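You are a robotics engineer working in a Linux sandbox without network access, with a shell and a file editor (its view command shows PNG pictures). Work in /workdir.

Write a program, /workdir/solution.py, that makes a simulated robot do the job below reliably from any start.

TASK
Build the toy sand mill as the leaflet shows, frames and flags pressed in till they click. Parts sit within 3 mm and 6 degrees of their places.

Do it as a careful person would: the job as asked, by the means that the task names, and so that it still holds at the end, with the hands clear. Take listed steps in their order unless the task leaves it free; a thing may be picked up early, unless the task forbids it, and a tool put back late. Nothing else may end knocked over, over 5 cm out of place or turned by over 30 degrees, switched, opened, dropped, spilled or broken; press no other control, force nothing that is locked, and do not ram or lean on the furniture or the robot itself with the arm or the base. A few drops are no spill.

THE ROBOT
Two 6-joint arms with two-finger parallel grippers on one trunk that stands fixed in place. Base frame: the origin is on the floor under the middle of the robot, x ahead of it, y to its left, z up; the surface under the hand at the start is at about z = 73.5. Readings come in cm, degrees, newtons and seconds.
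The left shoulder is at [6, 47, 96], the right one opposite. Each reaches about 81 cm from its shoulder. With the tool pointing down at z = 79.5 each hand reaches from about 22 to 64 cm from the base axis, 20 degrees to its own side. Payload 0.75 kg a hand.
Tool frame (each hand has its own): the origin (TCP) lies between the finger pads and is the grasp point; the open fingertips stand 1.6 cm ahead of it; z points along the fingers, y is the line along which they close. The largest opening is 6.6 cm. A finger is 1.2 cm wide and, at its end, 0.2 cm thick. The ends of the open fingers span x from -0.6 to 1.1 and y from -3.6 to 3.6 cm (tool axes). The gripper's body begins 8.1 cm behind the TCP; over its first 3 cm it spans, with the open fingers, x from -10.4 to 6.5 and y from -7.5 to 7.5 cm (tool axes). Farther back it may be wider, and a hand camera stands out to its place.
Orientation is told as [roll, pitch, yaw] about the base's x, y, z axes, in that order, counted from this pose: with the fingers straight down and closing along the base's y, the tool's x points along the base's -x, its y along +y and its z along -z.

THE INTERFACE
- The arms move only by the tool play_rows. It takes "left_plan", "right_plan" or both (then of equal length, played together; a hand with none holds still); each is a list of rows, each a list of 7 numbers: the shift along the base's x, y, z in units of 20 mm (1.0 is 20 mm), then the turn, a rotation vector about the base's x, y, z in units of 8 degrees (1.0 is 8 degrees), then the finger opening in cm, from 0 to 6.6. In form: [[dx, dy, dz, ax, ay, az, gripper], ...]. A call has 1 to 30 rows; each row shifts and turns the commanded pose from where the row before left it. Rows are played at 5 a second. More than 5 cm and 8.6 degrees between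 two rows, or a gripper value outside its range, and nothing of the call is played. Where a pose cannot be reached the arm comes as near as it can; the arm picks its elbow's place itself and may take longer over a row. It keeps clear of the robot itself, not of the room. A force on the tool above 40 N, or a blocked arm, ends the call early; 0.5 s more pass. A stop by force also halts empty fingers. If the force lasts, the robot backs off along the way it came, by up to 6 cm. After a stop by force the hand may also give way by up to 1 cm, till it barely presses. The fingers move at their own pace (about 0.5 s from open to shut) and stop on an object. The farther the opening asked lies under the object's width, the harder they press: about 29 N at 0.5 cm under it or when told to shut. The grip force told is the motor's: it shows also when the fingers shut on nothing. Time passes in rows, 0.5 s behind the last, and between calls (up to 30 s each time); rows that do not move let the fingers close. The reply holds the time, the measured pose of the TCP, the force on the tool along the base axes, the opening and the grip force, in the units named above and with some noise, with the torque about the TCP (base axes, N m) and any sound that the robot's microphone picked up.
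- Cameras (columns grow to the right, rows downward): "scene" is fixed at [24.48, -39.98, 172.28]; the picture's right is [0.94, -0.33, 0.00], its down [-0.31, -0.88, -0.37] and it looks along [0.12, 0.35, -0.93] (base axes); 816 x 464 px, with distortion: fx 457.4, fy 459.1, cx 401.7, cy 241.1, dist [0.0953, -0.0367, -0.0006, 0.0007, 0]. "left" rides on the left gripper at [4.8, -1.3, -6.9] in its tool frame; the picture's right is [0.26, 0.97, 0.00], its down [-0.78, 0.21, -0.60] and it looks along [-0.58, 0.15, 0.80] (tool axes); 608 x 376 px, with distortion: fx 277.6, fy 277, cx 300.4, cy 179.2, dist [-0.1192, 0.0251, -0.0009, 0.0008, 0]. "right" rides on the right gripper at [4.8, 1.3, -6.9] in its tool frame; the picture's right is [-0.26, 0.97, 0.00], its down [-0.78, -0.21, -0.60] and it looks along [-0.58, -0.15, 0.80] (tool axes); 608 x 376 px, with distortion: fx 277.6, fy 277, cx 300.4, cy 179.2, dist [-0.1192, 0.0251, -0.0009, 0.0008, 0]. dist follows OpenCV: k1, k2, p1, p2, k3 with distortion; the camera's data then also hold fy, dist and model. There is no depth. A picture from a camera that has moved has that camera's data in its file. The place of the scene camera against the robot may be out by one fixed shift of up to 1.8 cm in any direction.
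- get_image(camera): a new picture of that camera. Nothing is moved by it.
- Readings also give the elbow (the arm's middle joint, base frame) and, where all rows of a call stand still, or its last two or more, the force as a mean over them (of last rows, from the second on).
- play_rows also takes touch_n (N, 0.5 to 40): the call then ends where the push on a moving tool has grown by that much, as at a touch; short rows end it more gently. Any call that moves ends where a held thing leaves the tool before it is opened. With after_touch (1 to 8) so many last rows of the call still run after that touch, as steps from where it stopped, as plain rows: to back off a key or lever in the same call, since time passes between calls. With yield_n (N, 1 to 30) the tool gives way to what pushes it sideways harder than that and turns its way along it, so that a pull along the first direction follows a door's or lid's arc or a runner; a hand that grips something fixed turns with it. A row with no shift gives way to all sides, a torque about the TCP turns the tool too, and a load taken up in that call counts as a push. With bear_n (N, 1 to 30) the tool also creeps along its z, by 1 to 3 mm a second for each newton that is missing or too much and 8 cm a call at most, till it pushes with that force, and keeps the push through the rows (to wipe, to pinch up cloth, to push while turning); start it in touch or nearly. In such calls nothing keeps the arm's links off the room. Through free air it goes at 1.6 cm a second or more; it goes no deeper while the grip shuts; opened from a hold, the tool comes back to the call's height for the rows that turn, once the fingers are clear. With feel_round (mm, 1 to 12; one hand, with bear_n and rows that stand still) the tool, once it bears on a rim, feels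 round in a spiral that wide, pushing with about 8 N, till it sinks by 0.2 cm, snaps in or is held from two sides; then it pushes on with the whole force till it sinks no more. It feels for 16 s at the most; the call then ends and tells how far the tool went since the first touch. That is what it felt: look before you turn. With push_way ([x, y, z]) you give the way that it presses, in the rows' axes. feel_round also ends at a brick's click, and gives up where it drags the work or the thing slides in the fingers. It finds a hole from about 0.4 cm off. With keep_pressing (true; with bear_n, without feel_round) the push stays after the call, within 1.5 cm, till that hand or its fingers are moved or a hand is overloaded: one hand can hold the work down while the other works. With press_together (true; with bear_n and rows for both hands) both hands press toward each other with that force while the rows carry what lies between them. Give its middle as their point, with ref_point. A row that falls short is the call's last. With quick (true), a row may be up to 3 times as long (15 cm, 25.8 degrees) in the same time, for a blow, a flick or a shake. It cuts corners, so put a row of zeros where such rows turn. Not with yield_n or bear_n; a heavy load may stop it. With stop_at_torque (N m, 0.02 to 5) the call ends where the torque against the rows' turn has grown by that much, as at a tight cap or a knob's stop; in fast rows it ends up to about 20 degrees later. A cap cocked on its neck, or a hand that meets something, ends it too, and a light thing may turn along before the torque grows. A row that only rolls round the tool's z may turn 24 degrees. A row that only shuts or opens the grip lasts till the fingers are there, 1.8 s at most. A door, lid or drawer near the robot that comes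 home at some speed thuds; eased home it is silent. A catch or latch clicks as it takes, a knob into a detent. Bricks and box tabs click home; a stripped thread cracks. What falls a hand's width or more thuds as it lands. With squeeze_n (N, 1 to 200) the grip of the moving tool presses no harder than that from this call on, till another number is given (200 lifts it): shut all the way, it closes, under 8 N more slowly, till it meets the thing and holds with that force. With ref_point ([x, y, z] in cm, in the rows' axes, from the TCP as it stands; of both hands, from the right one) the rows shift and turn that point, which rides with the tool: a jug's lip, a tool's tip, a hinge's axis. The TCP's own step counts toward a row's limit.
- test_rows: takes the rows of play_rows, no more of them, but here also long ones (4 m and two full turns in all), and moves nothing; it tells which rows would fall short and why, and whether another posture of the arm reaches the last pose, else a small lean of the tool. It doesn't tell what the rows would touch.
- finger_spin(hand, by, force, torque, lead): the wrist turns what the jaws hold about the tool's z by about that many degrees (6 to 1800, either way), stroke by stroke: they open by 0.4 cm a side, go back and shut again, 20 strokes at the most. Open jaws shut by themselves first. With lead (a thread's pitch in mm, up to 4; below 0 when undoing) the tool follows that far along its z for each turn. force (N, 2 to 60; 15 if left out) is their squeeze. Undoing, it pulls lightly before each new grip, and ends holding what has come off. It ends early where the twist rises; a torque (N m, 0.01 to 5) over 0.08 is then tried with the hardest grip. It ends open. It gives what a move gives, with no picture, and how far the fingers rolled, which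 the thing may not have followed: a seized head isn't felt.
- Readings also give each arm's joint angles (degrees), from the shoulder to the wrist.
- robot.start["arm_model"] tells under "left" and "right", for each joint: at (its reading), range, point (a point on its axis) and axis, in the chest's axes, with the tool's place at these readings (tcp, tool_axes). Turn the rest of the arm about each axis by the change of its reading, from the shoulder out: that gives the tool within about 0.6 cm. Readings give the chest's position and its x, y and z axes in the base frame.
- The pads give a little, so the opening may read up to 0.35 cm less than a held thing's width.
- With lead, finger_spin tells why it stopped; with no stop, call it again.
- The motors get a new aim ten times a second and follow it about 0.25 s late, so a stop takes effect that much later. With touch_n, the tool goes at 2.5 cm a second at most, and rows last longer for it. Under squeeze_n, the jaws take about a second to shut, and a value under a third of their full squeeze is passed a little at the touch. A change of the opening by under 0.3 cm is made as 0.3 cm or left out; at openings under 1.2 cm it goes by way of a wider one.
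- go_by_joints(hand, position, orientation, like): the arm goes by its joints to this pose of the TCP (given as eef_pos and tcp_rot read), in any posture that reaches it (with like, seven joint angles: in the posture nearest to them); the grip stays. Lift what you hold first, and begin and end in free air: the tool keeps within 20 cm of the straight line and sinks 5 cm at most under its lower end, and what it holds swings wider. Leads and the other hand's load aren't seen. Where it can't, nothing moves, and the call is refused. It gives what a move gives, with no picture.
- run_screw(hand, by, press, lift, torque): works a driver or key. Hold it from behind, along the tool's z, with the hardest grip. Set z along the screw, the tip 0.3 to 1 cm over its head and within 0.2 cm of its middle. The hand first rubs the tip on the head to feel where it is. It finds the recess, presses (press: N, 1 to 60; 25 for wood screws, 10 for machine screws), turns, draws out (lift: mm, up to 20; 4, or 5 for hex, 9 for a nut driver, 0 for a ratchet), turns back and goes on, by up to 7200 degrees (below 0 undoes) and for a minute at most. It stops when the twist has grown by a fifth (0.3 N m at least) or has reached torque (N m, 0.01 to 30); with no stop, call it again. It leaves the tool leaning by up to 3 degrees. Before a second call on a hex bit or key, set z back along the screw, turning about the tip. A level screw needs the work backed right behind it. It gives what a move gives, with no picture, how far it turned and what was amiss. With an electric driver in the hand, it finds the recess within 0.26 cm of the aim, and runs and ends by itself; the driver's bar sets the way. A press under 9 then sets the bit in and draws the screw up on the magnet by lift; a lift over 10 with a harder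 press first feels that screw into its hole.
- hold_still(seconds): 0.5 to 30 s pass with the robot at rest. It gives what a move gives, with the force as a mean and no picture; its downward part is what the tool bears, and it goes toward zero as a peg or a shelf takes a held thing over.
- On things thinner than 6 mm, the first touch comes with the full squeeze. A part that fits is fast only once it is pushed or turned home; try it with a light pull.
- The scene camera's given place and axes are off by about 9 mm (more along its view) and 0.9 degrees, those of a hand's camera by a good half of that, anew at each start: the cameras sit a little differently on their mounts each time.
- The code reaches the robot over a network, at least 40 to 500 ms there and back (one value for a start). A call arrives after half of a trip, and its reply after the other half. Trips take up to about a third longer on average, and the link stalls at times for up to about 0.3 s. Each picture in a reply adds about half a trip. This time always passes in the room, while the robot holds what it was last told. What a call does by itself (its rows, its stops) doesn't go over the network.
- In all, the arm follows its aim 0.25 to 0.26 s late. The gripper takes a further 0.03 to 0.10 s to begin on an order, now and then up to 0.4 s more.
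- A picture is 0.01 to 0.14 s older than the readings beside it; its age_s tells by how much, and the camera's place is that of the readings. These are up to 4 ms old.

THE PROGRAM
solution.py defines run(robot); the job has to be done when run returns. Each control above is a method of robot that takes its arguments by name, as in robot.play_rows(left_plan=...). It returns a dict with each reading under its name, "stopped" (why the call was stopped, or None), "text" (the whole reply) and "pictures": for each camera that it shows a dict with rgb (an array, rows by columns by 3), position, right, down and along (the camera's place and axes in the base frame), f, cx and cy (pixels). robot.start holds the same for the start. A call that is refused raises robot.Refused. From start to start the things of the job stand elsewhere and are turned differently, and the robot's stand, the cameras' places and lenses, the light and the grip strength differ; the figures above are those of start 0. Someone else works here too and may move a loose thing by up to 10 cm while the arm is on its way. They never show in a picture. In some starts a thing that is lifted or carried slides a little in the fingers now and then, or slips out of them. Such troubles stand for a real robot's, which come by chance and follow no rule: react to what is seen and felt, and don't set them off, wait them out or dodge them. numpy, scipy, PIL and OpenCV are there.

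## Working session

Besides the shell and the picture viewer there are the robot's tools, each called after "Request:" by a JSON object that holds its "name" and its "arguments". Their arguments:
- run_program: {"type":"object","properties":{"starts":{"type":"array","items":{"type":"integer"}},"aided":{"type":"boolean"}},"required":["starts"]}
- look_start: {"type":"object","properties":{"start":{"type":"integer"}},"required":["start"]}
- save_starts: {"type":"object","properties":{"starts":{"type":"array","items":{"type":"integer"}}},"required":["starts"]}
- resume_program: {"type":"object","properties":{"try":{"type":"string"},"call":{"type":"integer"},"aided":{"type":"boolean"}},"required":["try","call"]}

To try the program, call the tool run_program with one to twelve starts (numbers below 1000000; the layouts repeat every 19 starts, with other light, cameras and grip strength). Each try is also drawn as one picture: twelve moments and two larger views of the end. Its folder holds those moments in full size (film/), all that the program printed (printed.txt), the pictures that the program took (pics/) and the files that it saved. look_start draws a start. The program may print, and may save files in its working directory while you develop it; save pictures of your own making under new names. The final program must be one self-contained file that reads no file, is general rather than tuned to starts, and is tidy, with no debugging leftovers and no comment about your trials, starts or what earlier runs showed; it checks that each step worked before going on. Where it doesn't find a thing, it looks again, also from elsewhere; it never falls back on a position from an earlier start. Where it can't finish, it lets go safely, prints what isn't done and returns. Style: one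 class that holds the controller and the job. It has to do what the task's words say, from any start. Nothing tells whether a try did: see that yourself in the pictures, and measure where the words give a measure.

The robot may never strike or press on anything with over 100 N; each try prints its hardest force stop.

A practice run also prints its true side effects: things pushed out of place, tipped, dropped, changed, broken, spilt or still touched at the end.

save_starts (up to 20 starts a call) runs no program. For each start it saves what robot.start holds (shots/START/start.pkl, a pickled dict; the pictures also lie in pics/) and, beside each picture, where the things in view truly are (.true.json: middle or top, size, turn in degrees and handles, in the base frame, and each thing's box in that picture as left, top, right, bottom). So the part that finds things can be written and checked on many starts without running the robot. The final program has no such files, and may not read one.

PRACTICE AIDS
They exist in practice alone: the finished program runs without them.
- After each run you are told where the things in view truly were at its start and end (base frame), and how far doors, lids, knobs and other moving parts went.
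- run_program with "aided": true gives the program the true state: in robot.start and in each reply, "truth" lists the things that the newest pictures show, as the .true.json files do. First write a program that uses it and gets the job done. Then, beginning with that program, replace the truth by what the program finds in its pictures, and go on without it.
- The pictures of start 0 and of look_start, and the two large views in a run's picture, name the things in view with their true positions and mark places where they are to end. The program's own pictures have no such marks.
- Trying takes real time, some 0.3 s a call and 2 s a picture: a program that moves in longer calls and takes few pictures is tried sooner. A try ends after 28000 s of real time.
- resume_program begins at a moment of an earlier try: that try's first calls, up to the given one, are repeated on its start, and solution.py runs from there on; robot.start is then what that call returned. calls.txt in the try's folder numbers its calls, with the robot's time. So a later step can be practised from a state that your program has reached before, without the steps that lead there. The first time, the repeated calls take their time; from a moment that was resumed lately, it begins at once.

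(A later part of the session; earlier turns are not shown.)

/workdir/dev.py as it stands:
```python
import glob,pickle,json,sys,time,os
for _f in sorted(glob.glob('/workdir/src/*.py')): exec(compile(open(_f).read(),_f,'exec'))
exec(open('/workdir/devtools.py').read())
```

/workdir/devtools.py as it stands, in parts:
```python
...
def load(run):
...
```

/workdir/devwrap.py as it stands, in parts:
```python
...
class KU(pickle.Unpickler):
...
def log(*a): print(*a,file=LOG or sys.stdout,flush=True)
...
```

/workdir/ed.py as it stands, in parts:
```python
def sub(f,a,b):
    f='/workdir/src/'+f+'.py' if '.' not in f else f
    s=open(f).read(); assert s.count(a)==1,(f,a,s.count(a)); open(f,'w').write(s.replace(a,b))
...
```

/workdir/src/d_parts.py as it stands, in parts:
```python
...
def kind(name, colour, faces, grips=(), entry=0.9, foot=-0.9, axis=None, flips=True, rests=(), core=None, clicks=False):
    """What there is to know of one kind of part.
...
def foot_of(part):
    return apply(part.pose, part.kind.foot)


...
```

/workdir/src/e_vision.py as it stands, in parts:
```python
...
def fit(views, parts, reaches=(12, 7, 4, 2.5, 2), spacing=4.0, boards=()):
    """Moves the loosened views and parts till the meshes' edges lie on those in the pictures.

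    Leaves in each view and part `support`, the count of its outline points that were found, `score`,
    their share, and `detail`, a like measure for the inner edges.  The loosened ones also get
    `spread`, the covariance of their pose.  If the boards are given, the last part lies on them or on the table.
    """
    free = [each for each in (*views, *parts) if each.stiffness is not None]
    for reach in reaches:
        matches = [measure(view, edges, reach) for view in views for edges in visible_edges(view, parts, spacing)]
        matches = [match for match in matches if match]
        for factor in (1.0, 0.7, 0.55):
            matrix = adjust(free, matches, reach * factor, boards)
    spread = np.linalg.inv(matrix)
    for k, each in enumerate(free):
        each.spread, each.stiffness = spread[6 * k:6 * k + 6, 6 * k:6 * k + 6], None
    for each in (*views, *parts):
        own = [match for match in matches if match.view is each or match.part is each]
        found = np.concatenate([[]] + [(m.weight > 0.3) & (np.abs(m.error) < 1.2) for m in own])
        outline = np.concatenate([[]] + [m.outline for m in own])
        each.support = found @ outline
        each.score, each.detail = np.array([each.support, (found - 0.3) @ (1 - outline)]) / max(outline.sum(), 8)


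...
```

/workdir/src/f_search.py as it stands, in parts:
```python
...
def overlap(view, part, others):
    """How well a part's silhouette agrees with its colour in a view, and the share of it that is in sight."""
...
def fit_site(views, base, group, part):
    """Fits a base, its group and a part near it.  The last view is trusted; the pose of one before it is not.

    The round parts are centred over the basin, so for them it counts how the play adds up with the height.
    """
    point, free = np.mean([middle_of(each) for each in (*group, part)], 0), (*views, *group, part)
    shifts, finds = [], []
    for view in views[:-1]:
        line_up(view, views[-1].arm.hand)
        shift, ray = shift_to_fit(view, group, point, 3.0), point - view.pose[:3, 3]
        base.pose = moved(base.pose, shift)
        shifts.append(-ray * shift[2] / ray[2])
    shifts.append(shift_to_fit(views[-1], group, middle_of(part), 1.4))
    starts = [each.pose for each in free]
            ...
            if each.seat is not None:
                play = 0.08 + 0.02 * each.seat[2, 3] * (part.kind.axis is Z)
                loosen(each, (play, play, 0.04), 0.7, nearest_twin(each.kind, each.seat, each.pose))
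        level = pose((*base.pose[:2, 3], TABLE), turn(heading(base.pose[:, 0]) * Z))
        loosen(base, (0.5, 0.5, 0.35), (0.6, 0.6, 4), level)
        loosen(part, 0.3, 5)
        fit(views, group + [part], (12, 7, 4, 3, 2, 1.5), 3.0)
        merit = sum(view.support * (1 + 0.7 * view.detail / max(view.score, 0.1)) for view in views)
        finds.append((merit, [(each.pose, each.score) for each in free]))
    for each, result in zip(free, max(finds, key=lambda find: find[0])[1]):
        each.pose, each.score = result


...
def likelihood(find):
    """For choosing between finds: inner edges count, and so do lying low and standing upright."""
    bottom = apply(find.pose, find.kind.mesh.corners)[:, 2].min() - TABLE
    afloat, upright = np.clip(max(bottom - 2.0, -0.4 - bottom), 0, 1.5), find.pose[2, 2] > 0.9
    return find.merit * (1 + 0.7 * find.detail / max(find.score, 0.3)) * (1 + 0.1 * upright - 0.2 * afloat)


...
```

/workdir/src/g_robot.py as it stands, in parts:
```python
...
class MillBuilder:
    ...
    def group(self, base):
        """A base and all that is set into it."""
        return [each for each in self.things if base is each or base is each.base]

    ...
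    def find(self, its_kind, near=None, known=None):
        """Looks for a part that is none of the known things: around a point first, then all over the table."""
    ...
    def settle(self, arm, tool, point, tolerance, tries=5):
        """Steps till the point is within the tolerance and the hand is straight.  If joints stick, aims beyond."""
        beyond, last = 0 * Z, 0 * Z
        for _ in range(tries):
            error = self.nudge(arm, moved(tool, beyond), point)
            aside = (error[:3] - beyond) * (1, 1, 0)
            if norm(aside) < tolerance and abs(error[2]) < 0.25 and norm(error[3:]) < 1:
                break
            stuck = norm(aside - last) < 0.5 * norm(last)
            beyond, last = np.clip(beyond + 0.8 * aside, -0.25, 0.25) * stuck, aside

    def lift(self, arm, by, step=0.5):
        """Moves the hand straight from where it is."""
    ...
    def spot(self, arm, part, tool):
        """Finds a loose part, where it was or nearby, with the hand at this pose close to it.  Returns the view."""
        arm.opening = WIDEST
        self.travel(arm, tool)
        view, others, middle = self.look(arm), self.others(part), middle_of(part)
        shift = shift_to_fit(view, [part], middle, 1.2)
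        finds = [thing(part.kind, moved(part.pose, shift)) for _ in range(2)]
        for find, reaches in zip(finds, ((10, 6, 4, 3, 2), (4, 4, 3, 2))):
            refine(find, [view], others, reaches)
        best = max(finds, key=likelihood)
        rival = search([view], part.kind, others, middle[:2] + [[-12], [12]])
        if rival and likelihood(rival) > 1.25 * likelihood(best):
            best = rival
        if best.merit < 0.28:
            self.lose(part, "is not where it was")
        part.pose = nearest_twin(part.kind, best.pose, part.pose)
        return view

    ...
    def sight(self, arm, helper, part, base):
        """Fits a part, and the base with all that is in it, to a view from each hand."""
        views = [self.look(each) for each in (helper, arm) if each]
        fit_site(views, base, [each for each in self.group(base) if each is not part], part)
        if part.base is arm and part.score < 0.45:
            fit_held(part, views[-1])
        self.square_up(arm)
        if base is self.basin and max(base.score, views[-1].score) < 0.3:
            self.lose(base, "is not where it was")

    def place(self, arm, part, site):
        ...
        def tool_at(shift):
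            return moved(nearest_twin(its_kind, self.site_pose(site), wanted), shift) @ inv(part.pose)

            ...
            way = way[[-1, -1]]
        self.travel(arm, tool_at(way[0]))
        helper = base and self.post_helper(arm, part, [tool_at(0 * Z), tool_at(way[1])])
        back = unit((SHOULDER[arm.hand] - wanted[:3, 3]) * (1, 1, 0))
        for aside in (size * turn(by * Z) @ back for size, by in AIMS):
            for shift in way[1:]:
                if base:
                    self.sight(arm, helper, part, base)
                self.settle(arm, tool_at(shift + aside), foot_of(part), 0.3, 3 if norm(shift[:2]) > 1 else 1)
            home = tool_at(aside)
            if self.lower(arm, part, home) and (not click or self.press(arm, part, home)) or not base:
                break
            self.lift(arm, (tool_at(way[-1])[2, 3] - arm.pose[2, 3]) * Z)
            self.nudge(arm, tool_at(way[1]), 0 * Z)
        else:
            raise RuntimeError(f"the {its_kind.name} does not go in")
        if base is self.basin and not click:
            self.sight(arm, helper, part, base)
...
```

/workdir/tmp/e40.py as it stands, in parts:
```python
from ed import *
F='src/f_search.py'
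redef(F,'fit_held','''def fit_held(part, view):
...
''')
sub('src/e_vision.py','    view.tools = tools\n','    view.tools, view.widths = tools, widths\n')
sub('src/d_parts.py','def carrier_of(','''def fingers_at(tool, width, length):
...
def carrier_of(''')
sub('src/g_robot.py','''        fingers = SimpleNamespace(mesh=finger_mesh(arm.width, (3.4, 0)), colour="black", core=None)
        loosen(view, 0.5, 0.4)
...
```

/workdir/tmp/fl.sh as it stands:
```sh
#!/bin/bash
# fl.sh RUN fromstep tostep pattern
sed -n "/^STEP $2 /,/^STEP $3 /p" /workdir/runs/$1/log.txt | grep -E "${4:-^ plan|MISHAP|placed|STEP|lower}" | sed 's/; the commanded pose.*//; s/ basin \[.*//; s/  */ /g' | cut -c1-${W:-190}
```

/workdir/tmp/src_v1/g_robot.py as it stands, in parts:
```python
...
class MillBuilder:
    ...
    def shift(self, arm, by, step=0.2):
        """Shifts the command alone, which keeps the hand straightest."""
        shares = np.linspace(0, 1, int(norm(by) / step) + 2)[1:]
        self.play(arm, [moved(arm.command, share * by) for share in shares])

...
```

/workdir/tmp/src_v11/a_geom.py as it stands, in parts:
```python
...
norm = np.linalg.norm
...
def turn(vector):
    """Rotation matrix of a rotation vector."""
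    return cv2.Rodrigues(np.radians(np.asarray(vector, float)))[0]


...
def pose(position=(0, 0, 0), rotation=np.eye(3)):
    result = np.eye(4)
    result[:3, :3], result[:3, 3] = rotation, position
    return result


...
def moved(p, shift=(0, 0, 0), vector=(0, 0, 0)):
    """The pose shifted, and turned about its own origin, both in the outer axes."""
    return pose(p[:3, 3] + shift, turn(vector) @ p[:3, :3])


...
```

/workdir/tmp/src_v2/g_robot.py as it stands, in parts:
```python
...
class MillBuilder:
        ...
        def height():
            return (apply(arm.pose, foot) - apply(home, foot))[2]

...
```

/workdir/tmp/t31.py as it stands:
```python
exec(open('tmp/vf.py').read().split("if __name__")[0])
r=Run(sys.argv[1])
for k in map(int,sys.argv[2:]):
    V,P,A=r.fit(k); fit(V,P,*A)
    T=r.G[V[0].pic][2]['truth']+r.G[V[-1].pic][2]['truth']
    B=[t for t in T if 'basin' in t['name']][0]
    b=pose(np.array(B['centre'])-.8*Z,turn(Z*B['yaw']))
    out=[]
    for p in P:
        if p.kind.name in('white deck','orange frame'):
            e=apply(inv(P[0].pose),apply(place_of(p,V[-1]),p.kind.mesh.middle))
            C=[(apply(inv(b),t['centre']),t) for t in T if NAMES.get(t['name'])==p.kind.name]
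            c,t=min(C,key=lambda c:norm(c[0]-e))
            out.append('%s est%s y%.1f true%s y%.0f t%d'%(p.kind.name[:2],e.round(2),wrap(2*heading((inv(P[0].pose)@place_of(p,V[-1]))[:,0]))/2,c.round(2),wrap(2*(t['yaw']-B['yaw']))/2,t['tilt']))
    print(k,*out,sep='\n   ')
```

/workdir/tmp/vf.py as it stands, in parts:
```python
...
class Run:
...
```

```bash
cd /workdir && sed -n '680,790p' runs/027_start113/log.txt | grep -v '     at' | sed 's/  */ /g' | cut -c1-150; sed -n '240,275p' runs/028_start121/log.txt | grep -v '     at' | sed 's/  */ /g' | cut -c1-150
```

```text
 nudge [-0.03 -0.09 -0.01 2.23 -1.41 -0.45]
 nudge [-0.09 -0.27 -0.1 1.07 -0.76 -0.46]
 nudge [-0.13 -0.27 -0.07 0.89 -0.52 -0.45]
 fit#161 sieve held s0.62 n84 [ 0.01 -0. -0.05 -2.48 1.31 0.53] | base s0.90 [-0.01 0.03 -0.02 0.04 -0.01 -0.02] | views [0.8 0.72]
 nudge [-0.1 -0.28 0.02 -1.66 0.95 0.25]
 nudge [-0.19 -0.22 0.06 -0.66 0.56 0.19]
 fit#162 sieve held s0.76 n102 [-0.01 -0. 0.01 -0.51 -0.38 0.62] | base s0.89 [-0.03 0.03 -0.02 0.06 -0.01 -0.3 ] | views [0.78 0.81]
 nudge [-0.07 -0.2 0.08 -1.75 1.34 0.34]
 lower [731 t1246 cpu187] False [ 0.34 0.01 -0.41]
 nudge [-0.11 -0.15 -0.34 6.12 -4.48 -1.37]
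 fit#163 sieve held s0.40 n52 [ 0.04 -0. -0.03 -0.33 -0.27 -0.99] | base s0.89 [ 0.07 -0.02 0.04 -0. -0.13 0.41] | views [0.82 0.63]
 fit#164 sieve held s0.39 n30 [-0.02 0.01 0.03 1.32 -0.73 1.79] | views [0.39]
 fit#165 sieve held s0.36 n25 [ 0.12 0.09 0.41 -4.97 -0.58 -4.12] | views [0.36]
 fit#166 sieve held s0.39 n30 [ -0.33 0.01 0. -1.13 -13.91 2.06] | views [0.39]
 fit#167 sieve held s0.37 n25 [ 0.43 0.08 0.4 -4.16 1.36 -6.02] | views [0.37]
 fit#168 sieve held s0.24 n18 [-0.32 -0.01 0.23 -2.68 -1.41 2.4 ] | views [0.24]
 nudge [-0.13 -0.17 -0.19 5.21 -3.15 -0.95]
 nudge [-0.12 -0.23 -0.12 3.9 -2.56 -1.03]
 nudge [-0.14 -0.19 -0.08 2.95 -2.11 -0.63]
 fit#169 sieve held s0.47 n62 [ 0.02 0. -0.02 -0.9 -0.11 -1.04] | base s0.89 [-0.01 0.01 -0.03 -0.03 0.08 -0.02] | views [0.81 0.65]
 nudge [-0.19 -0.29 -0.03 -0.33 0. -0.25]
 nudge [-0.05 -0.08 -0.24 0.15 -0.3 -0.26]
 fit#170 sieve held s0.61 n82 [-0.04 -0.01 0.01 -0.58 1.49 0.84] | base s0.90 [-0.02 0.01 0.01 0. 0.01 -0.14] | views [0.81 0.72]
 nudge [-0.02 -0.23 0.1 -1.54 0.81 0.45]
 lower [757 t1280 cpu190] False [ 1.42 -0.92 -0.7 ]
 nudge [-0.1 -0.24 -0.5 9.64 -6.57 -2.15]
 fit#171 sieve held s0.41 n54 [ 0.05 -0. -0.03 -0.09 -1.01 -0.87] | base s0.88 [-0.01 -0.14 0.03 -0.06 -0.13 -0.09] | views [0.81 0.7 ]
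 fit#172 sieve held s0.36 n28 [-0.02 0.01 0.03 1.5 -0.64 0.23] | views [0.36]
 fit#173 sieve held s0.38 n28 [ 0.19 0.07 0.32 -5.19 0.3 -2.35] | views [0.38]
 fit#174 sieve held s0.36 n28 [ -0.31 -0.01 -0.05 0.14 -12.47 0.01] | views [0.36]
 fit#175 sieve held s0.39 n27 [ 0.58 0.04 0.27 -4.08 4.99 -3.81] | views [0.39]
 fit#176 sieve held s0.21 n17 [-0.17 -0.08 -0.07 -2.39 1.27 3.56] | views [0.21]
 nudge [-0.17 -0.28 -0.87 9.42 -6.24 -2.62]
 nudge [-0.1 -0.25 -0.19 9.75 -6.76 -2.51]
 nudge [-0.15 -0.22 -0.16 9.73 -6.77 -2.48]
 fit#177 sieve held s0.39 n53 [ 0.03 -0.01 -0.05 -1.3 0.5 -0.07] | base s0.91 [ 0. 0.06 -0. 0.04 0.05 0.03] | views [0.8 0.69]
 fit#178 sieve held s0.34 n26 [-0.06 0.02 0.08 0.91 -0.54 -1.14] | views [0.34]
 fit#179 sieve held s0.33 n24 [ 0.19 0.06 0.3 -2.27 -0.67 -0.7 ] | views [0.33]
 fit#180 sieve held s0.32 n25 [ -0.28 -0.02 -0.12 0.15 -10.41 0.65] | views [0.32]
 fit#181 sieve held s0.39 n27 [ 0.55 0.04 0.27 -3.29 4.36 -4.99] | views [0.39]
 fit#182 sieve held s0.19 n15 [-0.18 -0.08 -0.03 -3.46 1.24 1.18] | views [0.19]
 nudge [-0.23 -0.19 -0.35 5.33 -3.71 -1.37]
 nudge [-0.2 -0.21 -0.06 5.42 -3.91 -1.23]
 nudge [-0.2 -0.21 -0.1 5.41 -3.92 -1.21]
 fit#183 sieve held s0.43 n57 [ 0.04 -0.01 -0.05 -0.2 -0.02 0.39] | base s0.62 [-0.07 -0.02 -0.03 -0.13 0.17 -0.01] | views [0.82 0.66]
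 fit#184 sieve held s0.33 n25 [-0.03 0.01 0.05 -1.95 -0.9 1.96] | views [0.33]
 fit#185 sieve held s0.36 n25 [ 0.16 0.08 0.33 -4.63 3.89 -6.1 ] | views [0.36]
 fit#186 sieve held s0.36 n27 [ -0.33 0. -0. -1.32 -13.04 2.96] | views [0.36]
 fit#187 sieve held s0.32 n22 [ 0.52 0.05 0.31 -3.72 3.69 -5.4 ] | views [0.32]
 fit#188 sieve held s0.24 n19 [-0.19 -0.06 0.01 -3.91 2.45 1.51] | views [0.24]
 nudge [-0.14 -0.2 -0.02 1.35 -0.4 -0.09]
 lower [782 t1313 cpu195] True [ 1.48 -1.25 -0.86]
 fit#189 sieve held s0.70 n89 [-0.02 0.04 -0.02 1.21 0.59 1.49] | base s0.43 [-0.1 -0.05 0.03 0.15 0.17 -0.44] | views [0.78 0.55]
 nudge [-0.11 -0.03 -1.15 2.67 -1.45 -0.77]
 nudge [-0.1 -0.07 -0.69 2.88 -1.82 -0.7 ]
 nudge [-0.08 -0.05 -0.32 3.17 -2.23 -1.17]
 nudge [-0.1 -0.15 -0.57 2.74 -1.87 -0.66]
 nudge [-0.11 -0.14 -0.35 2.99 -2.01 -0.67]
 fit#190 sieve s0.69 n88 [-0.02 -0.1 -0.4 2.95 0.55 -0.28] | base s0.80 [ 0.16 -0.01 -0.01 -0.13 -0.38 0.2 ] | views [0.84 0.66]
 placed [793 t1326 cpu197] sieve [0.11 0.62] [-0.06 0.12 21.83] [ -0.3 -0.6 -73.2] TRUE [-0.07 0.21 22.5 ] y-115 t0 basin [35.4, -3.6, 74.3] -46.0
 travel [794 t1332 cpu197] l [ 32. 38. 103.] yaw-18 tilt-0 roll0 q [ 19. -16. 112. 0. 83. 1.] err 0.3 0.6
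 travel [795 t1335 cpu197] r [ 32. -38. 103.] yaw18 tilt-0 roll0 q [ 19. -15. 112. -0. 83. 2.] err 0.3 0.3
END [795 t1335 cpu197]
 fit#40 red frame held s0.36 n39 [ 0.07 0.21 -0.12 -9.49 2.25 4.01] | views [0.36]
 fit#41 red frame held s0.07 n7 [-0.41 0.06 0.24 -3.58 -2.19 5.37] | views [0.07]
 fit#42 red frame held s0.37 n37 [ 0.59 -0. -0.06 -9.3 5.06 3.19] | views [0.37]
 fit#43 red frame held s0.21 n29 [ 0.05 0.12 -0.08 -0.83 -1.18 -7.67] | views [0.21]
 picked [262 t342 cpu111] w 0.69 m0.44 [ -1.76 0.08 -1.46 -7.98 -19.29 5.45]
 travel [264 t350 cpu111] l [45.7 22.9 85.6] yaw-171 tilt-59 roll-1 q [ 50. 26. 119. -95. 48. -43.] err 0.3 0.2
 travel [266 t352 cpu112] r [46.2 5.1 88. ] yaw90 tilt30 roll0 q [ 46. 57. 38. 22. 65. -49.] err 0.5 0.7
 fit#44 red frame held s0.30 n72 [ 0.28 0.23 0.13 -4.12 4.8 -0.93] | base s0.37 [-0.11 -0.14 -0.02 -0.05 -0.24 0.25] | views [0.34 0.34]
 fit#45 red frame held s0.40 n49 [ 0.44 -0.1 -0.48 -1.07 5.52 -0.84] | views [0.4]
 fit#46 red frame held s0.41 n43 [ 0.54 0.08 -0.04 0.73 5.12 -0.29] | views [0.41]
 fit#47 red frame held s0.47 n51 [ 0.35 0.04 0.03 -0.68 2.83 -2.59] | views [0.47]
 fit#48 red frame held s0.23 n19 [ 0.04 -0.09 -0.07 -2.44 1.05 2.93] | views [0.23]
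 fit#49 red frame held s0.37 n42 [-0.36 0.24 -0.06 -2.1 -5.96 -4.21] | views [0.37]
 nudge [-0.01 1.75 -0.99 6.78 14.15 3.16]
 nudge [ 0.09 0.4 -0.12 5.23 9.93 1.68]
 nudge [ 0.05 0.32 -0.02 3.78 7.57 1.26]
 fit#50 red frame held s0.47 n113 [-0.79 -0.03 -0.08 1.57 -7.55 0.34] | base s0.48 [-0.09 0.02 -0.26 0.34 -0.15 0.16] | views [0.45 0.5 ]
 nudge [ 0.01 0.09 -0.12 1.11 0.62 0.63]
 lower [282 t366 cpu113] False [-0.44 0.21 1.01]
 nudge [-0.03 0.27 -0.06 -0.22 -0.38 -0.27]
 fit#51 red frame held s0.40 n92 [-0.15 -0.36 0.05 1.46 -1.53 2.03] | base s0.46 [-0.04 0.01 0.02 -0.26 0.03 -0.07] | views [0.49 0.39]
 fit#52 red frame held s0.48 n54 [ 0.31 -0.03 -0.64 -0.46 3.15 -0.9 ] | views [0.48]
 fit#53 red frame held s0.39 n47 [ 0.64 -0.16 -0.68 -0.83 6.63 0.71] | views [0.39]
 fit#54 red frame held s0.41 n44 [ 0.05 -0.07 -0.12 0.35 -0.66 -1.38] | views [0.41]
 fit#55 red frame held s0.48 n48 [ 0.9 -0.09 -0.28 -0.91 5.96 2.2 ] | views [0.48]
 fit#56 red frame held s0.46 n50 [-0.19 0.2 0.07 -2.23 -5.55 -2.26] | views [0.46]
 nudge [ 0.13 0.07 -0.1 -1.05 -0.01 0.15]
 nudge [ 0.07 0.09 -0.11 -0.74 0.03 0.01]
```

```bash
cd /workdir && cat > tmp/e41.py <<'E'
from ed import *
V,F,G='src/e_vision.py','src/f_search.py','src/g_robot.py'
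sub(V,'''    Leaves in each view and part `support`, the count of its outline points that were found, `score`,
    their share, and `detail`, a like measure for the inner edges.  The loosened ones also get
    `spread`, the covariance of their pose.  If the boards are given, the last part lies on them or on the table.
''','''    Leaves in each view and part `extent`, the count of its outline points, `support`, that of those found,
    `score`, their share, and `detail`, a like measure for the inner edges.  The loosened ones also get
    `spread`, the covariance of their pose.  If the boards are given, the last part lies on them or on the table.
''')
sub(V,'''        each.support = found @ outline
        each.score, each.detail = np.array([each.support, (found - 0.3) @ (1 - outline)]) / max(outline.sum(), 8)
''','''        each.extent, each.support = outline.sum(), found @ outline
        each.score, each.detail = np.array([each.support, (found - 0.3) @ (1 - outline)]) / max(each.extent, 8)
''')
sub(F,'''    The round parts are centred over the basin, so for them it counts how the play adds up with the height.
    """''','''    The round parts are centred over the basin, so for them it counts how the play adds up with the height.
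    Returns the share of the group's outline that was found.
    """''')
sub(F,'''        finds.append((merit, [(each.pose, each.score) for each in free]))
    for each, result in zip(free, max(finds, key=lambda find: find[0])[1]):
        each.pose, each.score = result
''','''        share = sum(each.support for each in group) / (sum(each.extent for each in group) + 1)
        finds.append((merit, share, [(each.pose, each.score) for each in free]))
    _, share, results = max(finds, key=lambda find: find[0])
    for each, result in zip(free, results):
        each.pose, each.score = result
    return share
''')
sub(G,'''        fit_site(views, base, [''','''        share = fit_site(views, base, [''')
sub(G,"max(base.score, views[-1].score) < 0.3:","share < 0.33:")
sub(G,'''        """Steps till the point is within the tolerance and the hand is straight.  If joints stick, aims beyond."""
''','''        """Steps till the point is within the tolerance and the hand is straight.  If joints stick, aims beyond.

        Returns by how many degrees the hand is still off.
        """
''')
sub(G,'''-0.25, 0.25) * stuck, aside
''','''-0.25, 0.25) * stuck, aside
        return norm(error[3:])
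''')
sub(G,'''                self.settle(arm, tool_at(shift + aside), foot_of(part), 0.3, 3 if norm(shift[:2]) > 1 else 1)
''','''                if self.settle(arm, tool_at(shift + aside), foot_of(part), 0.3, 3 if norm(shift[:2]) > 1 else 1) > 10:
                    raise RuntimeError(f"the {its_kind.name} cannot be held straight")
''')
E
PYTHONPATH=. python tmp/e41.py
cat > tmp/t38.py <<'E'
exec(open('tmp/vf.py').read().split("if __name__")[0])
import re
rng=np.random.default_rng(0); M=[]; W=[]; FAR=[]
for run in sys.argv[1:]:
    r=Run(run); L=open(r.d+'/log.txt').read().split('\n')
    for i,l in enumerate(L):
        m=re.match(r'  fit#(\d+)',l)
        if not m: continue
        k=int(m.group(1))
        if '| base' in l and '| base' not in L[i-1]:
            r.f.seek(r.off[k]); n,VL,P,a=KU(r.f).load()
            if P[0].kind.name=='basin' and (rng.random()<(0.08 if len(P)>8 else 0.02) or len(VL)==1):
                V,P,A=r.fit(k)
                for v in V: v.pose=v.first
                M.append((round(float(fit_site(V,P[0],P[:-1],P[-1])),2),run,k,P[-1].kind.name,len(V)))
                if rng.random()<0.3:
                    for v in V: v.pose=v.first
                    P[0].pose=moved(P[0].pose,7*turn(rng.uniform(0,360)*Z)@X); FAR.append(fit_site(V,P[0],P[:-1],P[-1]))
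        elif 'white deck  s' in l and '| base' not in l and L[i-1].startswith('  travel'):
            V,P,A=r.fit(k)
            if len(V)==1:
                fit(V,P,*A); W.append((round(float(P[0].score*overlap(V[0],P[0],[])[0]),2),round(float(P[0].score),2),round(float(P[0].detail),2),run,k))
print(len(M),sorted(M)[:6]); print(np.sort(FAR).round(2)); print(len(W),sorted(W)[:6])
E
R=($(ls -d runs/02[3-8]*/fits.pkl runs/030*/fits.pkl | cut -d/ -f2)); H=$((${#R[@]}/2))
(OMP_NUM_THREADS=1 timeout 570 python tmp/t38.py ${R[@]:0:$H} > tmp/o0.txt & OMP_NUM_THREADS=1 timeout 570 python tmp/t38.py ${R[@]:$H} > tmp/o1.txt; wait); cat tmp/o0.txt tmp/o1.txt | sed 's/  */ /g' | cut -c1-330
```

```text
52 [(0.64, '024_start32', 70, 'white deck', 2), (0.66, '024_start36', 65, 'white deck', 2), (0.69, '023_start40', 68, 'white deck', 2), (0.7, '024_start33', 69, 'white deck', 2), (0.72, '023_start41', 68, 'white deck', 2), (0.73, '024_start80', 105, 'sieve', 2)]
[0.04 0.05 0.08 0.18 0.18 0.19 0.22 0.22 0.26 0.28 0.44 0.45 0.51 0.64 0.8 ]
27 [(0.37, 0.49, 0.46, '024_start24', 61), (0.4, 0.5, 0.49, '023_start40', 60), (0.4, 0.52, 0.44, '025_start62', 78), (0.45, 0.56, 0.43, '023_start41', 64), (0.45, 0.61, 0.43, '023_start44', 78), (0.46, 0.62, 0.32, '025_start63', 86)]
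72 [(0.6, '030_start199', 130, 'white deck', 2), (0.6, '030_start199', 184, 'white deck', 2), (0.62, '028_start119', 116, 'white deck', 2), (0.62, '030_start199', 183, 'white deck', 2), (0.63, '028_start119', 114, 'white deck', 2), (0.64, '028_start122', 93, 'white deck', 2)]
[0.04 0.05 0.07 0.08 0.09 0.1 0.14 0.16 0.16 0.16 0.16 0.18 0.19 0.2 0.24 0.26 0.41 0.49 0.55]
89 [(0.35, 0.45, 0.37, '027_start62', 82), (0.4, 0.51, 0.45, '027_start116', 114), (0.41, 0.62, 0.37, '027_start115', 104), (0.42, 0.61, 0.49, '027_start103', 67), (0.42, 0.62, 0.47, '028_start127', 87), (0.43, 0.58, 0.52, '027_start112', 113)]
```

```bash
cd /workdir && cat > tmp/e42.py <<'E'
from ed import *
G='src/g_robot.py'
sub(G,"share < 0.33:","share < 0.35:")
sub(G,"        if best.merit < 0.28:","        if max(best.merit, likelihood(best)) < 0.28:")
E
PYTHONPATH=. python tmp/e42.py && ./build.sh t_full.py && awk 'length>120' src/*.py
```

```text
2163 solution.py
```

Request:
{"name": "run_program", "arguments": {"starts": [199,210,202], "aided": true}}

```text
start 199: the program ran to its end; ended at 897 s after 668 calls; force stops 0; side effects: none; picture: runs/031_start199/film.png
truly, at the start (base frame, cm): blue mill basin middle [54.7, -6.8, 74.3], turned 151.0 degrees; pink catch cup middle [31.8, 8.0, 75.3], turned 138.0 degrees; large yellow wheel middle [34.6, -27.7, 78.1], turned -90.0 degrees; green mill deck middle [33.1, 25.5, 75.0], turned 83.0 degrees; small purple wheel middle [44.1, -27.7, 77.4], turned -90.0 degrees; white mill deck middle [47.9, 35.1, 74.6], turned -81.0 degrees; red mill funnel middle [59.4, -37.2, 75.9], turned -149.0 degrees; yellow mill sieve middle [45.0, -45.0, 75.5], turned -74.0 degrees; tall red frame middle [53.0, 27.2, 79.6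], turned -90.0 degrees; tall red frame middle [53.0, 15.6, 79.6], turned -90.0 degrees; short orange frame middle [53.0, 21.4, 78.5], turned -90.0 degrees; short orange frame middle [53.0, 9.8, 78.5], turned -90.0 degrees; green flag middle [57.8, -32.3, 74.5], turned 167.0 degrees; green flag middle [37.6, -48.4, 74.2], turned -112.0 degrees; wheel board middle [44.0, -32.5, 76.0], turned -90.0 degrees; frame board middle [44.0, 18.5, 74.5], turned -90.0 degrees
truly, at the end (base frame, cm): blue mill basin middle [34.9, -5.8, 74.3], turned -46.0 degrees; pink catch cup middle [34.8, -5.9, 74.8], turned 131.0 degrees; large yellow wheel middle [34.9, -5.9, 79.3], turned -46.0 degrees; green mill deck middle [34.9, -5.8, 83.7], turned 134.0 degrees; small purple wheel middle [35.0, -5.8, 87.2], turned -46.0 degrees; white mill deck middle [34.9, -5.9, 90.7], turned 134.0 degrees; red mill funnel middle [34.9, -5.8, 92.8], turned -14.0 degrees; yellow mill sieve middle [34.9, -5.9, 96.0], turned 118.0 degrees; tall red frame middle [37.8, -8.9, 79.1], turned -46.0 degrees; tall red frame middle [32.0, -2.8, 79.1], turned -46.0 degrees; short orange frame middle [37.8, -8.8, 87.2], turned -46.0 degrees; short orange frame middle [32.0, -2.8, 87.2], turned -46.0 degrees; green flag middle [38.5, -9.6, 94.7], turned -47.0 degrees; green flag middle [32.7, -3.6, 94.7], turned -47.0 degrees; wheel board middle [44.0, -32.5, 76.0], turned -90.0 degrees; frame board middle [44.0, 18.5, 74.5], turned -90.0 degrees
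[668 t897 cpu118] 10:the flag is no longer where it was; 10:the flag looks different each time

start 210: the program ran to its end; ended at 1260 s after 834 calls; force stops 0; side effects: none; picture: runs/031_start210/film.png
truly, at the start (base frame, cm): blue mill basin middle [49.7, -7.0, 74.3], turned -28.0 degrees; pink catch cup middle [45.9, 7.3, 75.3], turned 28.0 degrees; large yellow wheel middle [40.3, -26.7, 78.1], turned -93.0 degrees; green mill deck middle [38.9, 18.4, 75.0], turned 139.0 degrees; small purple wheel middle [49.8, -27.2, 77.4], turned -93.0 degrees; white mill deck middle [50.5, 26.0, 75.0], turned -99.0 degrees; red mill funnel middle [40.6, -38.5, 77.2], turned -93.0 degrees; yellow mill sieve middle [59.1, -43.2, 75.7], turned 49.0 degrees; tall red frame middle [58.0, 27.2, 79.6], turned -90.0 degrees; tall red frame middle [58.0, 15.6, 79.6], turned -90.0 degrees; short orange frame middle [58.0, 21.4, 78.5], turned -90.0 degrees; short orange frame middle [58.0, 9.8, 78.5], turned -90.0 degrees; green flag middle [64.2, -31.4, 74.8], turned -176.0 degrees; green flag middle [48.1, -50.0, 73.9], turned -139.0 degrees; wheel board middle [49.5, -32.0, 76.0], turned -93.0 degrees
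truly, at the end (base frame, cm): blue mill basin middle [36.8, -6.8, 74.3], turned -38.0 degrees; pink catch cup middle [36.8, -6.8, 74.8], turned 25.0 degrees; large yellow wheel middle [36.7, -6.7, 79.3], turned -38.0 degrees; green mill deck middle [36.8, -6.8, 83.7], turned 142.0 degrees; small purple wheel middle [37.0, -6.9, 87.2], turned -38.0 degrees; white mill deck middle [36.9, -6.8, 90.7], turned 142.0 degrees; red mill funnel middle [36.9, -6.8, 92.8], turned -5.0 degrees; yellow mill sieve middle [36.8, -6.8, 96.0], turned 84.0 degrees; tall red frame middle [40.1, -9.4, 79.1], turned -38.0 degrees; tall red frame middle [33.4, -4.3, 79.1], turned -38.0 degrees; short orange frame middle [33.5, -4.3, 87.2], turned -37.0 degrees; short orange frame middle [40.1, -9.4, 87.2], turned -38.0 degrees; green flag middle [34.3, -4.8, 94.7], turned -38.0 degrees; green flag middle [41.0, -10.0, 94.7], turned -39.0 degrees; wheel board middle [49.5, -32.0, 76.0], turned -93.0 degrees; frame board middle [49.0, 18.5, 74.5], turned -90.0 degrees
[834 t1260 cpu146] 8:miss; 8:miss; 8:miss; 8:miss; 8:miss; 8:miss; 8:miss; 8:the white deck does not go in; 10:the flag was not caught by the fingers; 10:the flag was not caught by the fingers

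start 202: the program ran to its end; ended at 918 s after 659 calls; force stops 0; side effects: none; picture: runs/031_start202/film.png
truly, at the start (base frame, cm): blue mill basin middle [49.5, 1.2, 74.3], turned 177.0 degrees; pink catch cup middle [35.7, 15.9, 75.3], turned -18.0 degrees; large yellow wheel middle [29.6, -22.7, 78.1], turned -90.0 degrees; green mill deck middle [27.1, 29.3, 75.0], turned -83.0 degrees; small purple wheel middle [39.1, -22.7, 77.4], turned -90.0 degrees; white mill deck middle [37.2, 28.2, 75.0], turned -89.0 degrees; red mill funnel middle [36.8, -43.3, 76.0], turned -91.0 degrees; yellow mill sieve middle [40.0, -34.5, 75.7], turned -90.0 degrees; tall red frame middle [47.1, 32.7, 79.6], turned -89.0 degrees; tall red frame middle [47.3, 21.1, 79.6], turned -89.0 degrees; short orange frame middle [47.2, 26.9, 78.5], turned -89.0 degrees; short orange frame middle [47.5, 15.3, 78.5], turned -89.0 degrees; green flag middle [55.4, -39.2, 73.9], turned 175.0 degrees; green flag middle [44.1, -38.3, 74.6], turned -11.0 degrees; wheel board middle [39.0, -27.5, 76.0], turned -90.0 degrees; frame board middle [38.3, 23.8, 74.5], turned -89.0 degrees
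truly, at the end (base frame, cm): blue mill basin middle [35.2, -4.1, 74.3], turned -49.0 degrees; pink catch cup middle [35.3, -4.1, 74.8], turned -65.0 degrees; large yellow wheel middle [35.3, -4.1, 79.3], turned -50.0 degrees; green mill deck middle [35.2, -4.0, 83.7], turned 130.0 degrees; small purple wheel middle [35.2, -4.1, 87.2], turned -50.0 degrees; white mill deck middle [35.3, -4.1, 90.7], turned -50.0 degrees; red mill funnel middle [35.4, -4.1, 92.8], turned -5.0 degrees; yellow mill sieve middle [35.4, -4.1, 96.0], turned 2.0 degrees; tall red frame middle [38.0, -7.2, 79.1], turned -49.0 degrees; tall red frame middle [32.5, -0.9, 79.1], turned -49.0 degrees; short orange frame middle [38.0, -7.3, 87.2], turned -50.0 degrees; short orange frame middle [32.5, -0.8, 87.2], turned -50.0 degrees; green flag middle [33.2, -1.6, 94.7], turned -50.0 degrees; green flag middle [38.6, -8.0, 94.7], turned -50.0 degrees; wheel board middle [39.1, -27.5, 76.0], turned -90.0 degrees; frame board middle [38.3, 23.8, 74.5], turned -89.0 degrees
[659 t918 cpu114] 9:the flag sits in the fingers so that it cannot be put in
```

```bash
cd /workdir && W=170 tmp/fl.sh 031_start210 8 9 'plan|MISHAP|fit|lower|placed|travel|picked|route' | head -42; K=$(sed -n "/^STEP 8 /,/^STEP 9 /p" runs/031_start210/log.txt | grep '| base' | head -6 | sed 's/.*fit#\([0-9]*\).*/\1/' | tr '\n' ' '); python tmp/t31.py 031_start210 $K | grep -v ' or ' | paste - -; S=450 C=4 PAD=60 python tmp/vf.py 031_start210 $(echo $K | cut -d' ' -f1-4)
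```

```text
 plan [365 t540 cpu66] white deck [51.58 25.76 74.91] left [51.6 25.8 76.2] yaw-100 tilt15 roll1 w 5.2 direct
 travel [367 t546 cpu66] l [48.6 30. 86.7] yaw-70 tilt-0 roll0 q [ 22. 27. 89. -0. 63. -48.] err 0.3 0.6
 fit#114 white deck s0.18 n48 [-0.43 0.09 0.6 -0.54 -0.07 1.67] | views [0.18]
 fit#115 white deck s0.16 n43 [-0.4 0.24 0.6 -0.61 -0.2 1.56] | views [0.16]
 plan [368 t546 cpu67] white deck [48.92 19.83 74.88] left [48.9 19.8 76.2] yaw-98 tilt15 roll1 w 5.2 direct
 travel [369 t548 cpu67] l [45.8 24. 86.6] yaw-68 tilt-0 roll0 q [ 30. 27. 89. 0. 64. -39.] err 0.2 0.4
 fit#116 white deck s0.62 n156 [-0.1 0.08 -0.07 -0.19 0.28 -0.22] | views [0.62]
 fit#117 white deck s0.62 n156 [-0.1 0.07 -0.07 -0.22 0.26 -0.23] | views [0.62]
 travel [371 t551 cpu68] l [48.8 20.5 81. ] yaw-99 tilt15 roll0 q [ 26. 38. 84. 18. 55. -82.] err 0.1 0.1
 fit#118 white deck s0.76 n359 [ 0.01 -0. 0.06 0.37 0.32 0.07] | views [0.62 0.92]
 fit#119 white deck held s0.83 n159 [-0.11 -0. -0. 0.65 -0.15 0.07] | views [0.83]
 picked [381 t563 cpu68] w 5.1 m0.98 [-0.17 -0. 0.04 0.57 -0.08 -0.07]
 route not clear l [37.9 -2.2 95. ] yaw-45 tilt15 roll0
 travel [383 t572 cpu69] l [37.9 -2.2 95. ] yaw-45 tilt15 roll0 q [58. 40. 52. -4. 74. 13.] err 0.2 0.6
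 travel [384 t576 cpu69] r [ 33.6 -14. 96. ] yaw75 tilt40 roll0 q [ 40. -1. 120. 42. 33. -65.] err 0.1 0.3
 fit#120 fingers s0.67 n90 [0. 0. 0. 0. 0. 0.] | views [0.67]
 fit#121 white deck held s0.63 n229 [ 0.06 -0.1 0.16 10.96 1.28 -3.3 ] | base s0.94 [ 0.1 -0.04 -0.3 0.36 -0.05 0.22] | views [0.67 0.62]
 fit#122 fingers s0.67 n97 [0. 0. 0. 0. 0. 0.] | views [0.67]
 fit#123 white deck held s0.65 n214 [ 0.01 0. 0.01 -0.18 0.08 0.05] | base s0.88 [ 0.1 -0.14 -0.33 -0.22 -0.34 -0.08] | views [0.65 0.64]
 fit#124 white deck held s0.65 n212 [ 0.01 0. 0.02 -0.52 0.12 0.12] | base s0.86 [-0.04 -0.55 -0.02 -0.23 -0.36 -0.1 ] | views [0.64 0.65]
 lower [400 t594 cpu70] False [ 0.27 0.66 -0.3 ]
 fit#125 fingers s0.67 n98 [0. 0. 0. 0. 0. 0.] | views [0.67]
 fit#126 white deck held s0.67 n220 [ 0.01 -0.01 -0.06 0.88 1.2 -0.17] | base s0.85 [-0.11 -0.26 -0.11 0.4 0.31 0.7 ] | views [0.64 0.65]
 fit#127 fingers s0.63 n92 [0. 0. 0. 0. 0. 0.] | views [0.63]
 fit#128 white deck held s0.70 n229 [ 0. 0. 0.02 -0.29 0.03 0.08] | base s0.88 [ 0.06 -0.09 -0.26 0.14 -0.15 0.02] | views [0.64 0.71]
 fit#129 white deck held s0.69 n223 [ 0. 0.01 0.02 -0.44 0.03 0.12] | base s0.87 [-0.1 -0.47 0.05 -0.06 -0.28 -0.06] | views [0.63 0.67]
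 lower [416 t613 cpu72] False [ 0.27 0.45 -0.35]
 fit#130 fingers s0.66 n96 [0. 0. 0. 0. 0. 0.] | views [0.66]
 fit#131 white deck held s0.68 n219 [ 0. 0. 0.01 -0.21 0.34 0.05] | base s0.93 [-0.11 -0.36 -0.13 -0.17 -0.09 0.8 ] | views [0.64 0.64]
 fit#132 fingers s0.65 n93 [0. 0. 0. 0. 0. 0.] | views [0.65]
 fit#133 white deck held s0.69 n218 [-0. 0. 0.01 -0.17 0.06 0.05] | base s0.95 [ 0.07 -0.13 -0.28 0.11 0.1 -0.04] | views [0.66 0.69]
 fit#134 white deck held s0.68 n220 [-0. 0. 0.02 -0.26 0.03 0.07] | base s0.92 [-0.08 -0.51 0.01 -0.13 -0.11 -0.14] | views [0.63 0.69]
 lower [432 t631 cpu73] False [ 0.3 0.64 -0.33]
 fit#135 fingers s0.63 n91 [0. 0. 0. 0. 0. 0.] | views [0.63]
 fit#136 white deck held s0.68 n222 [ 0.01 -0. -0.02 0.23 0.68 -0.1 ] | base s0.97 [-0.22 -0.5 -0.01 -0.21 0.03 1.02] | views [0.63 0.55]
 fit#137 fingers s0.65 n92 [0. 0. 0. 0. 0. 0.] | views [0.65]
 fit#138 white deck held s0.68 n211 [-0.01 -0. -0.01 0.25 -0.09 -0.08] | base s0.98 [ 0.03 -0.17 -0.31 0.03 0.06 0.33] | views [0.63 0.63]
 fit#139 white deck held s0.68 n210 [-0.01 -0. -0.01 0.14 -0.08 -0.04] | base s0.97 [-0.12 -0.52 0. -0.06 0.07 0.21] | views [0.62 0.61]
 lower [448 t649 cpu75] False [ 0.37 0.42 -0.04]
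 fit#140 fingers s0.61 n89 [0. 0. 0. 0. 0. 0.] | views [0.61]
 fit#141 white deck held s0.67 n207 [ 0. -0. -0.01 0.12 0.86 0.01] | base s0.97 [-0.1 -0.34 -0.13 0.03 0.22 1.01] | views [0.66 0.61]
 fit#142 fingers s0.58 n84 [0. 0. 0. 0. 0. 0.] | views [0.58]
121	   wh est[-1.15  1.38 19.97] y-0.3 true[-1.2   1.34 19.3 ] y0 t2
123	   wh est[-0.66  1.07 18.96] y-0.1 true[-0.85  1.13 18.3 ] y0 t12
124	   wh est[-0.68  1.08 18.97] y-0.1 true[-0.85  1.13 18.3 ] y0 t12
126	   wh est[-1.09  1.13 18.97] y-0.5 true[-1.06  1.2  18.3 ] y0 t12
128	   wh est[-0.81  1.08 18.79] y0.1 true[-0.78  1.06 18.3 ] y1 t12
129	   wh est[-0.74  1.06 18.82] y0.2 true[-0.78  1.06 18.3 ] y1 t12
121 white deck 0.63 [37.9  -2.35 92.67] [  7.5  12.7 134.1]
123 white deck 0.65 [38.06 -2.78 91.65] [ -0.3   0.2 134.6]
124 white deck 0.65 [38.07 -2.77 91.64] [ -0.4  -0.2 134.7]
126 white deck 0.67 [37.8  -2.79 91.72] [  2.2   0.1 135. ]
```

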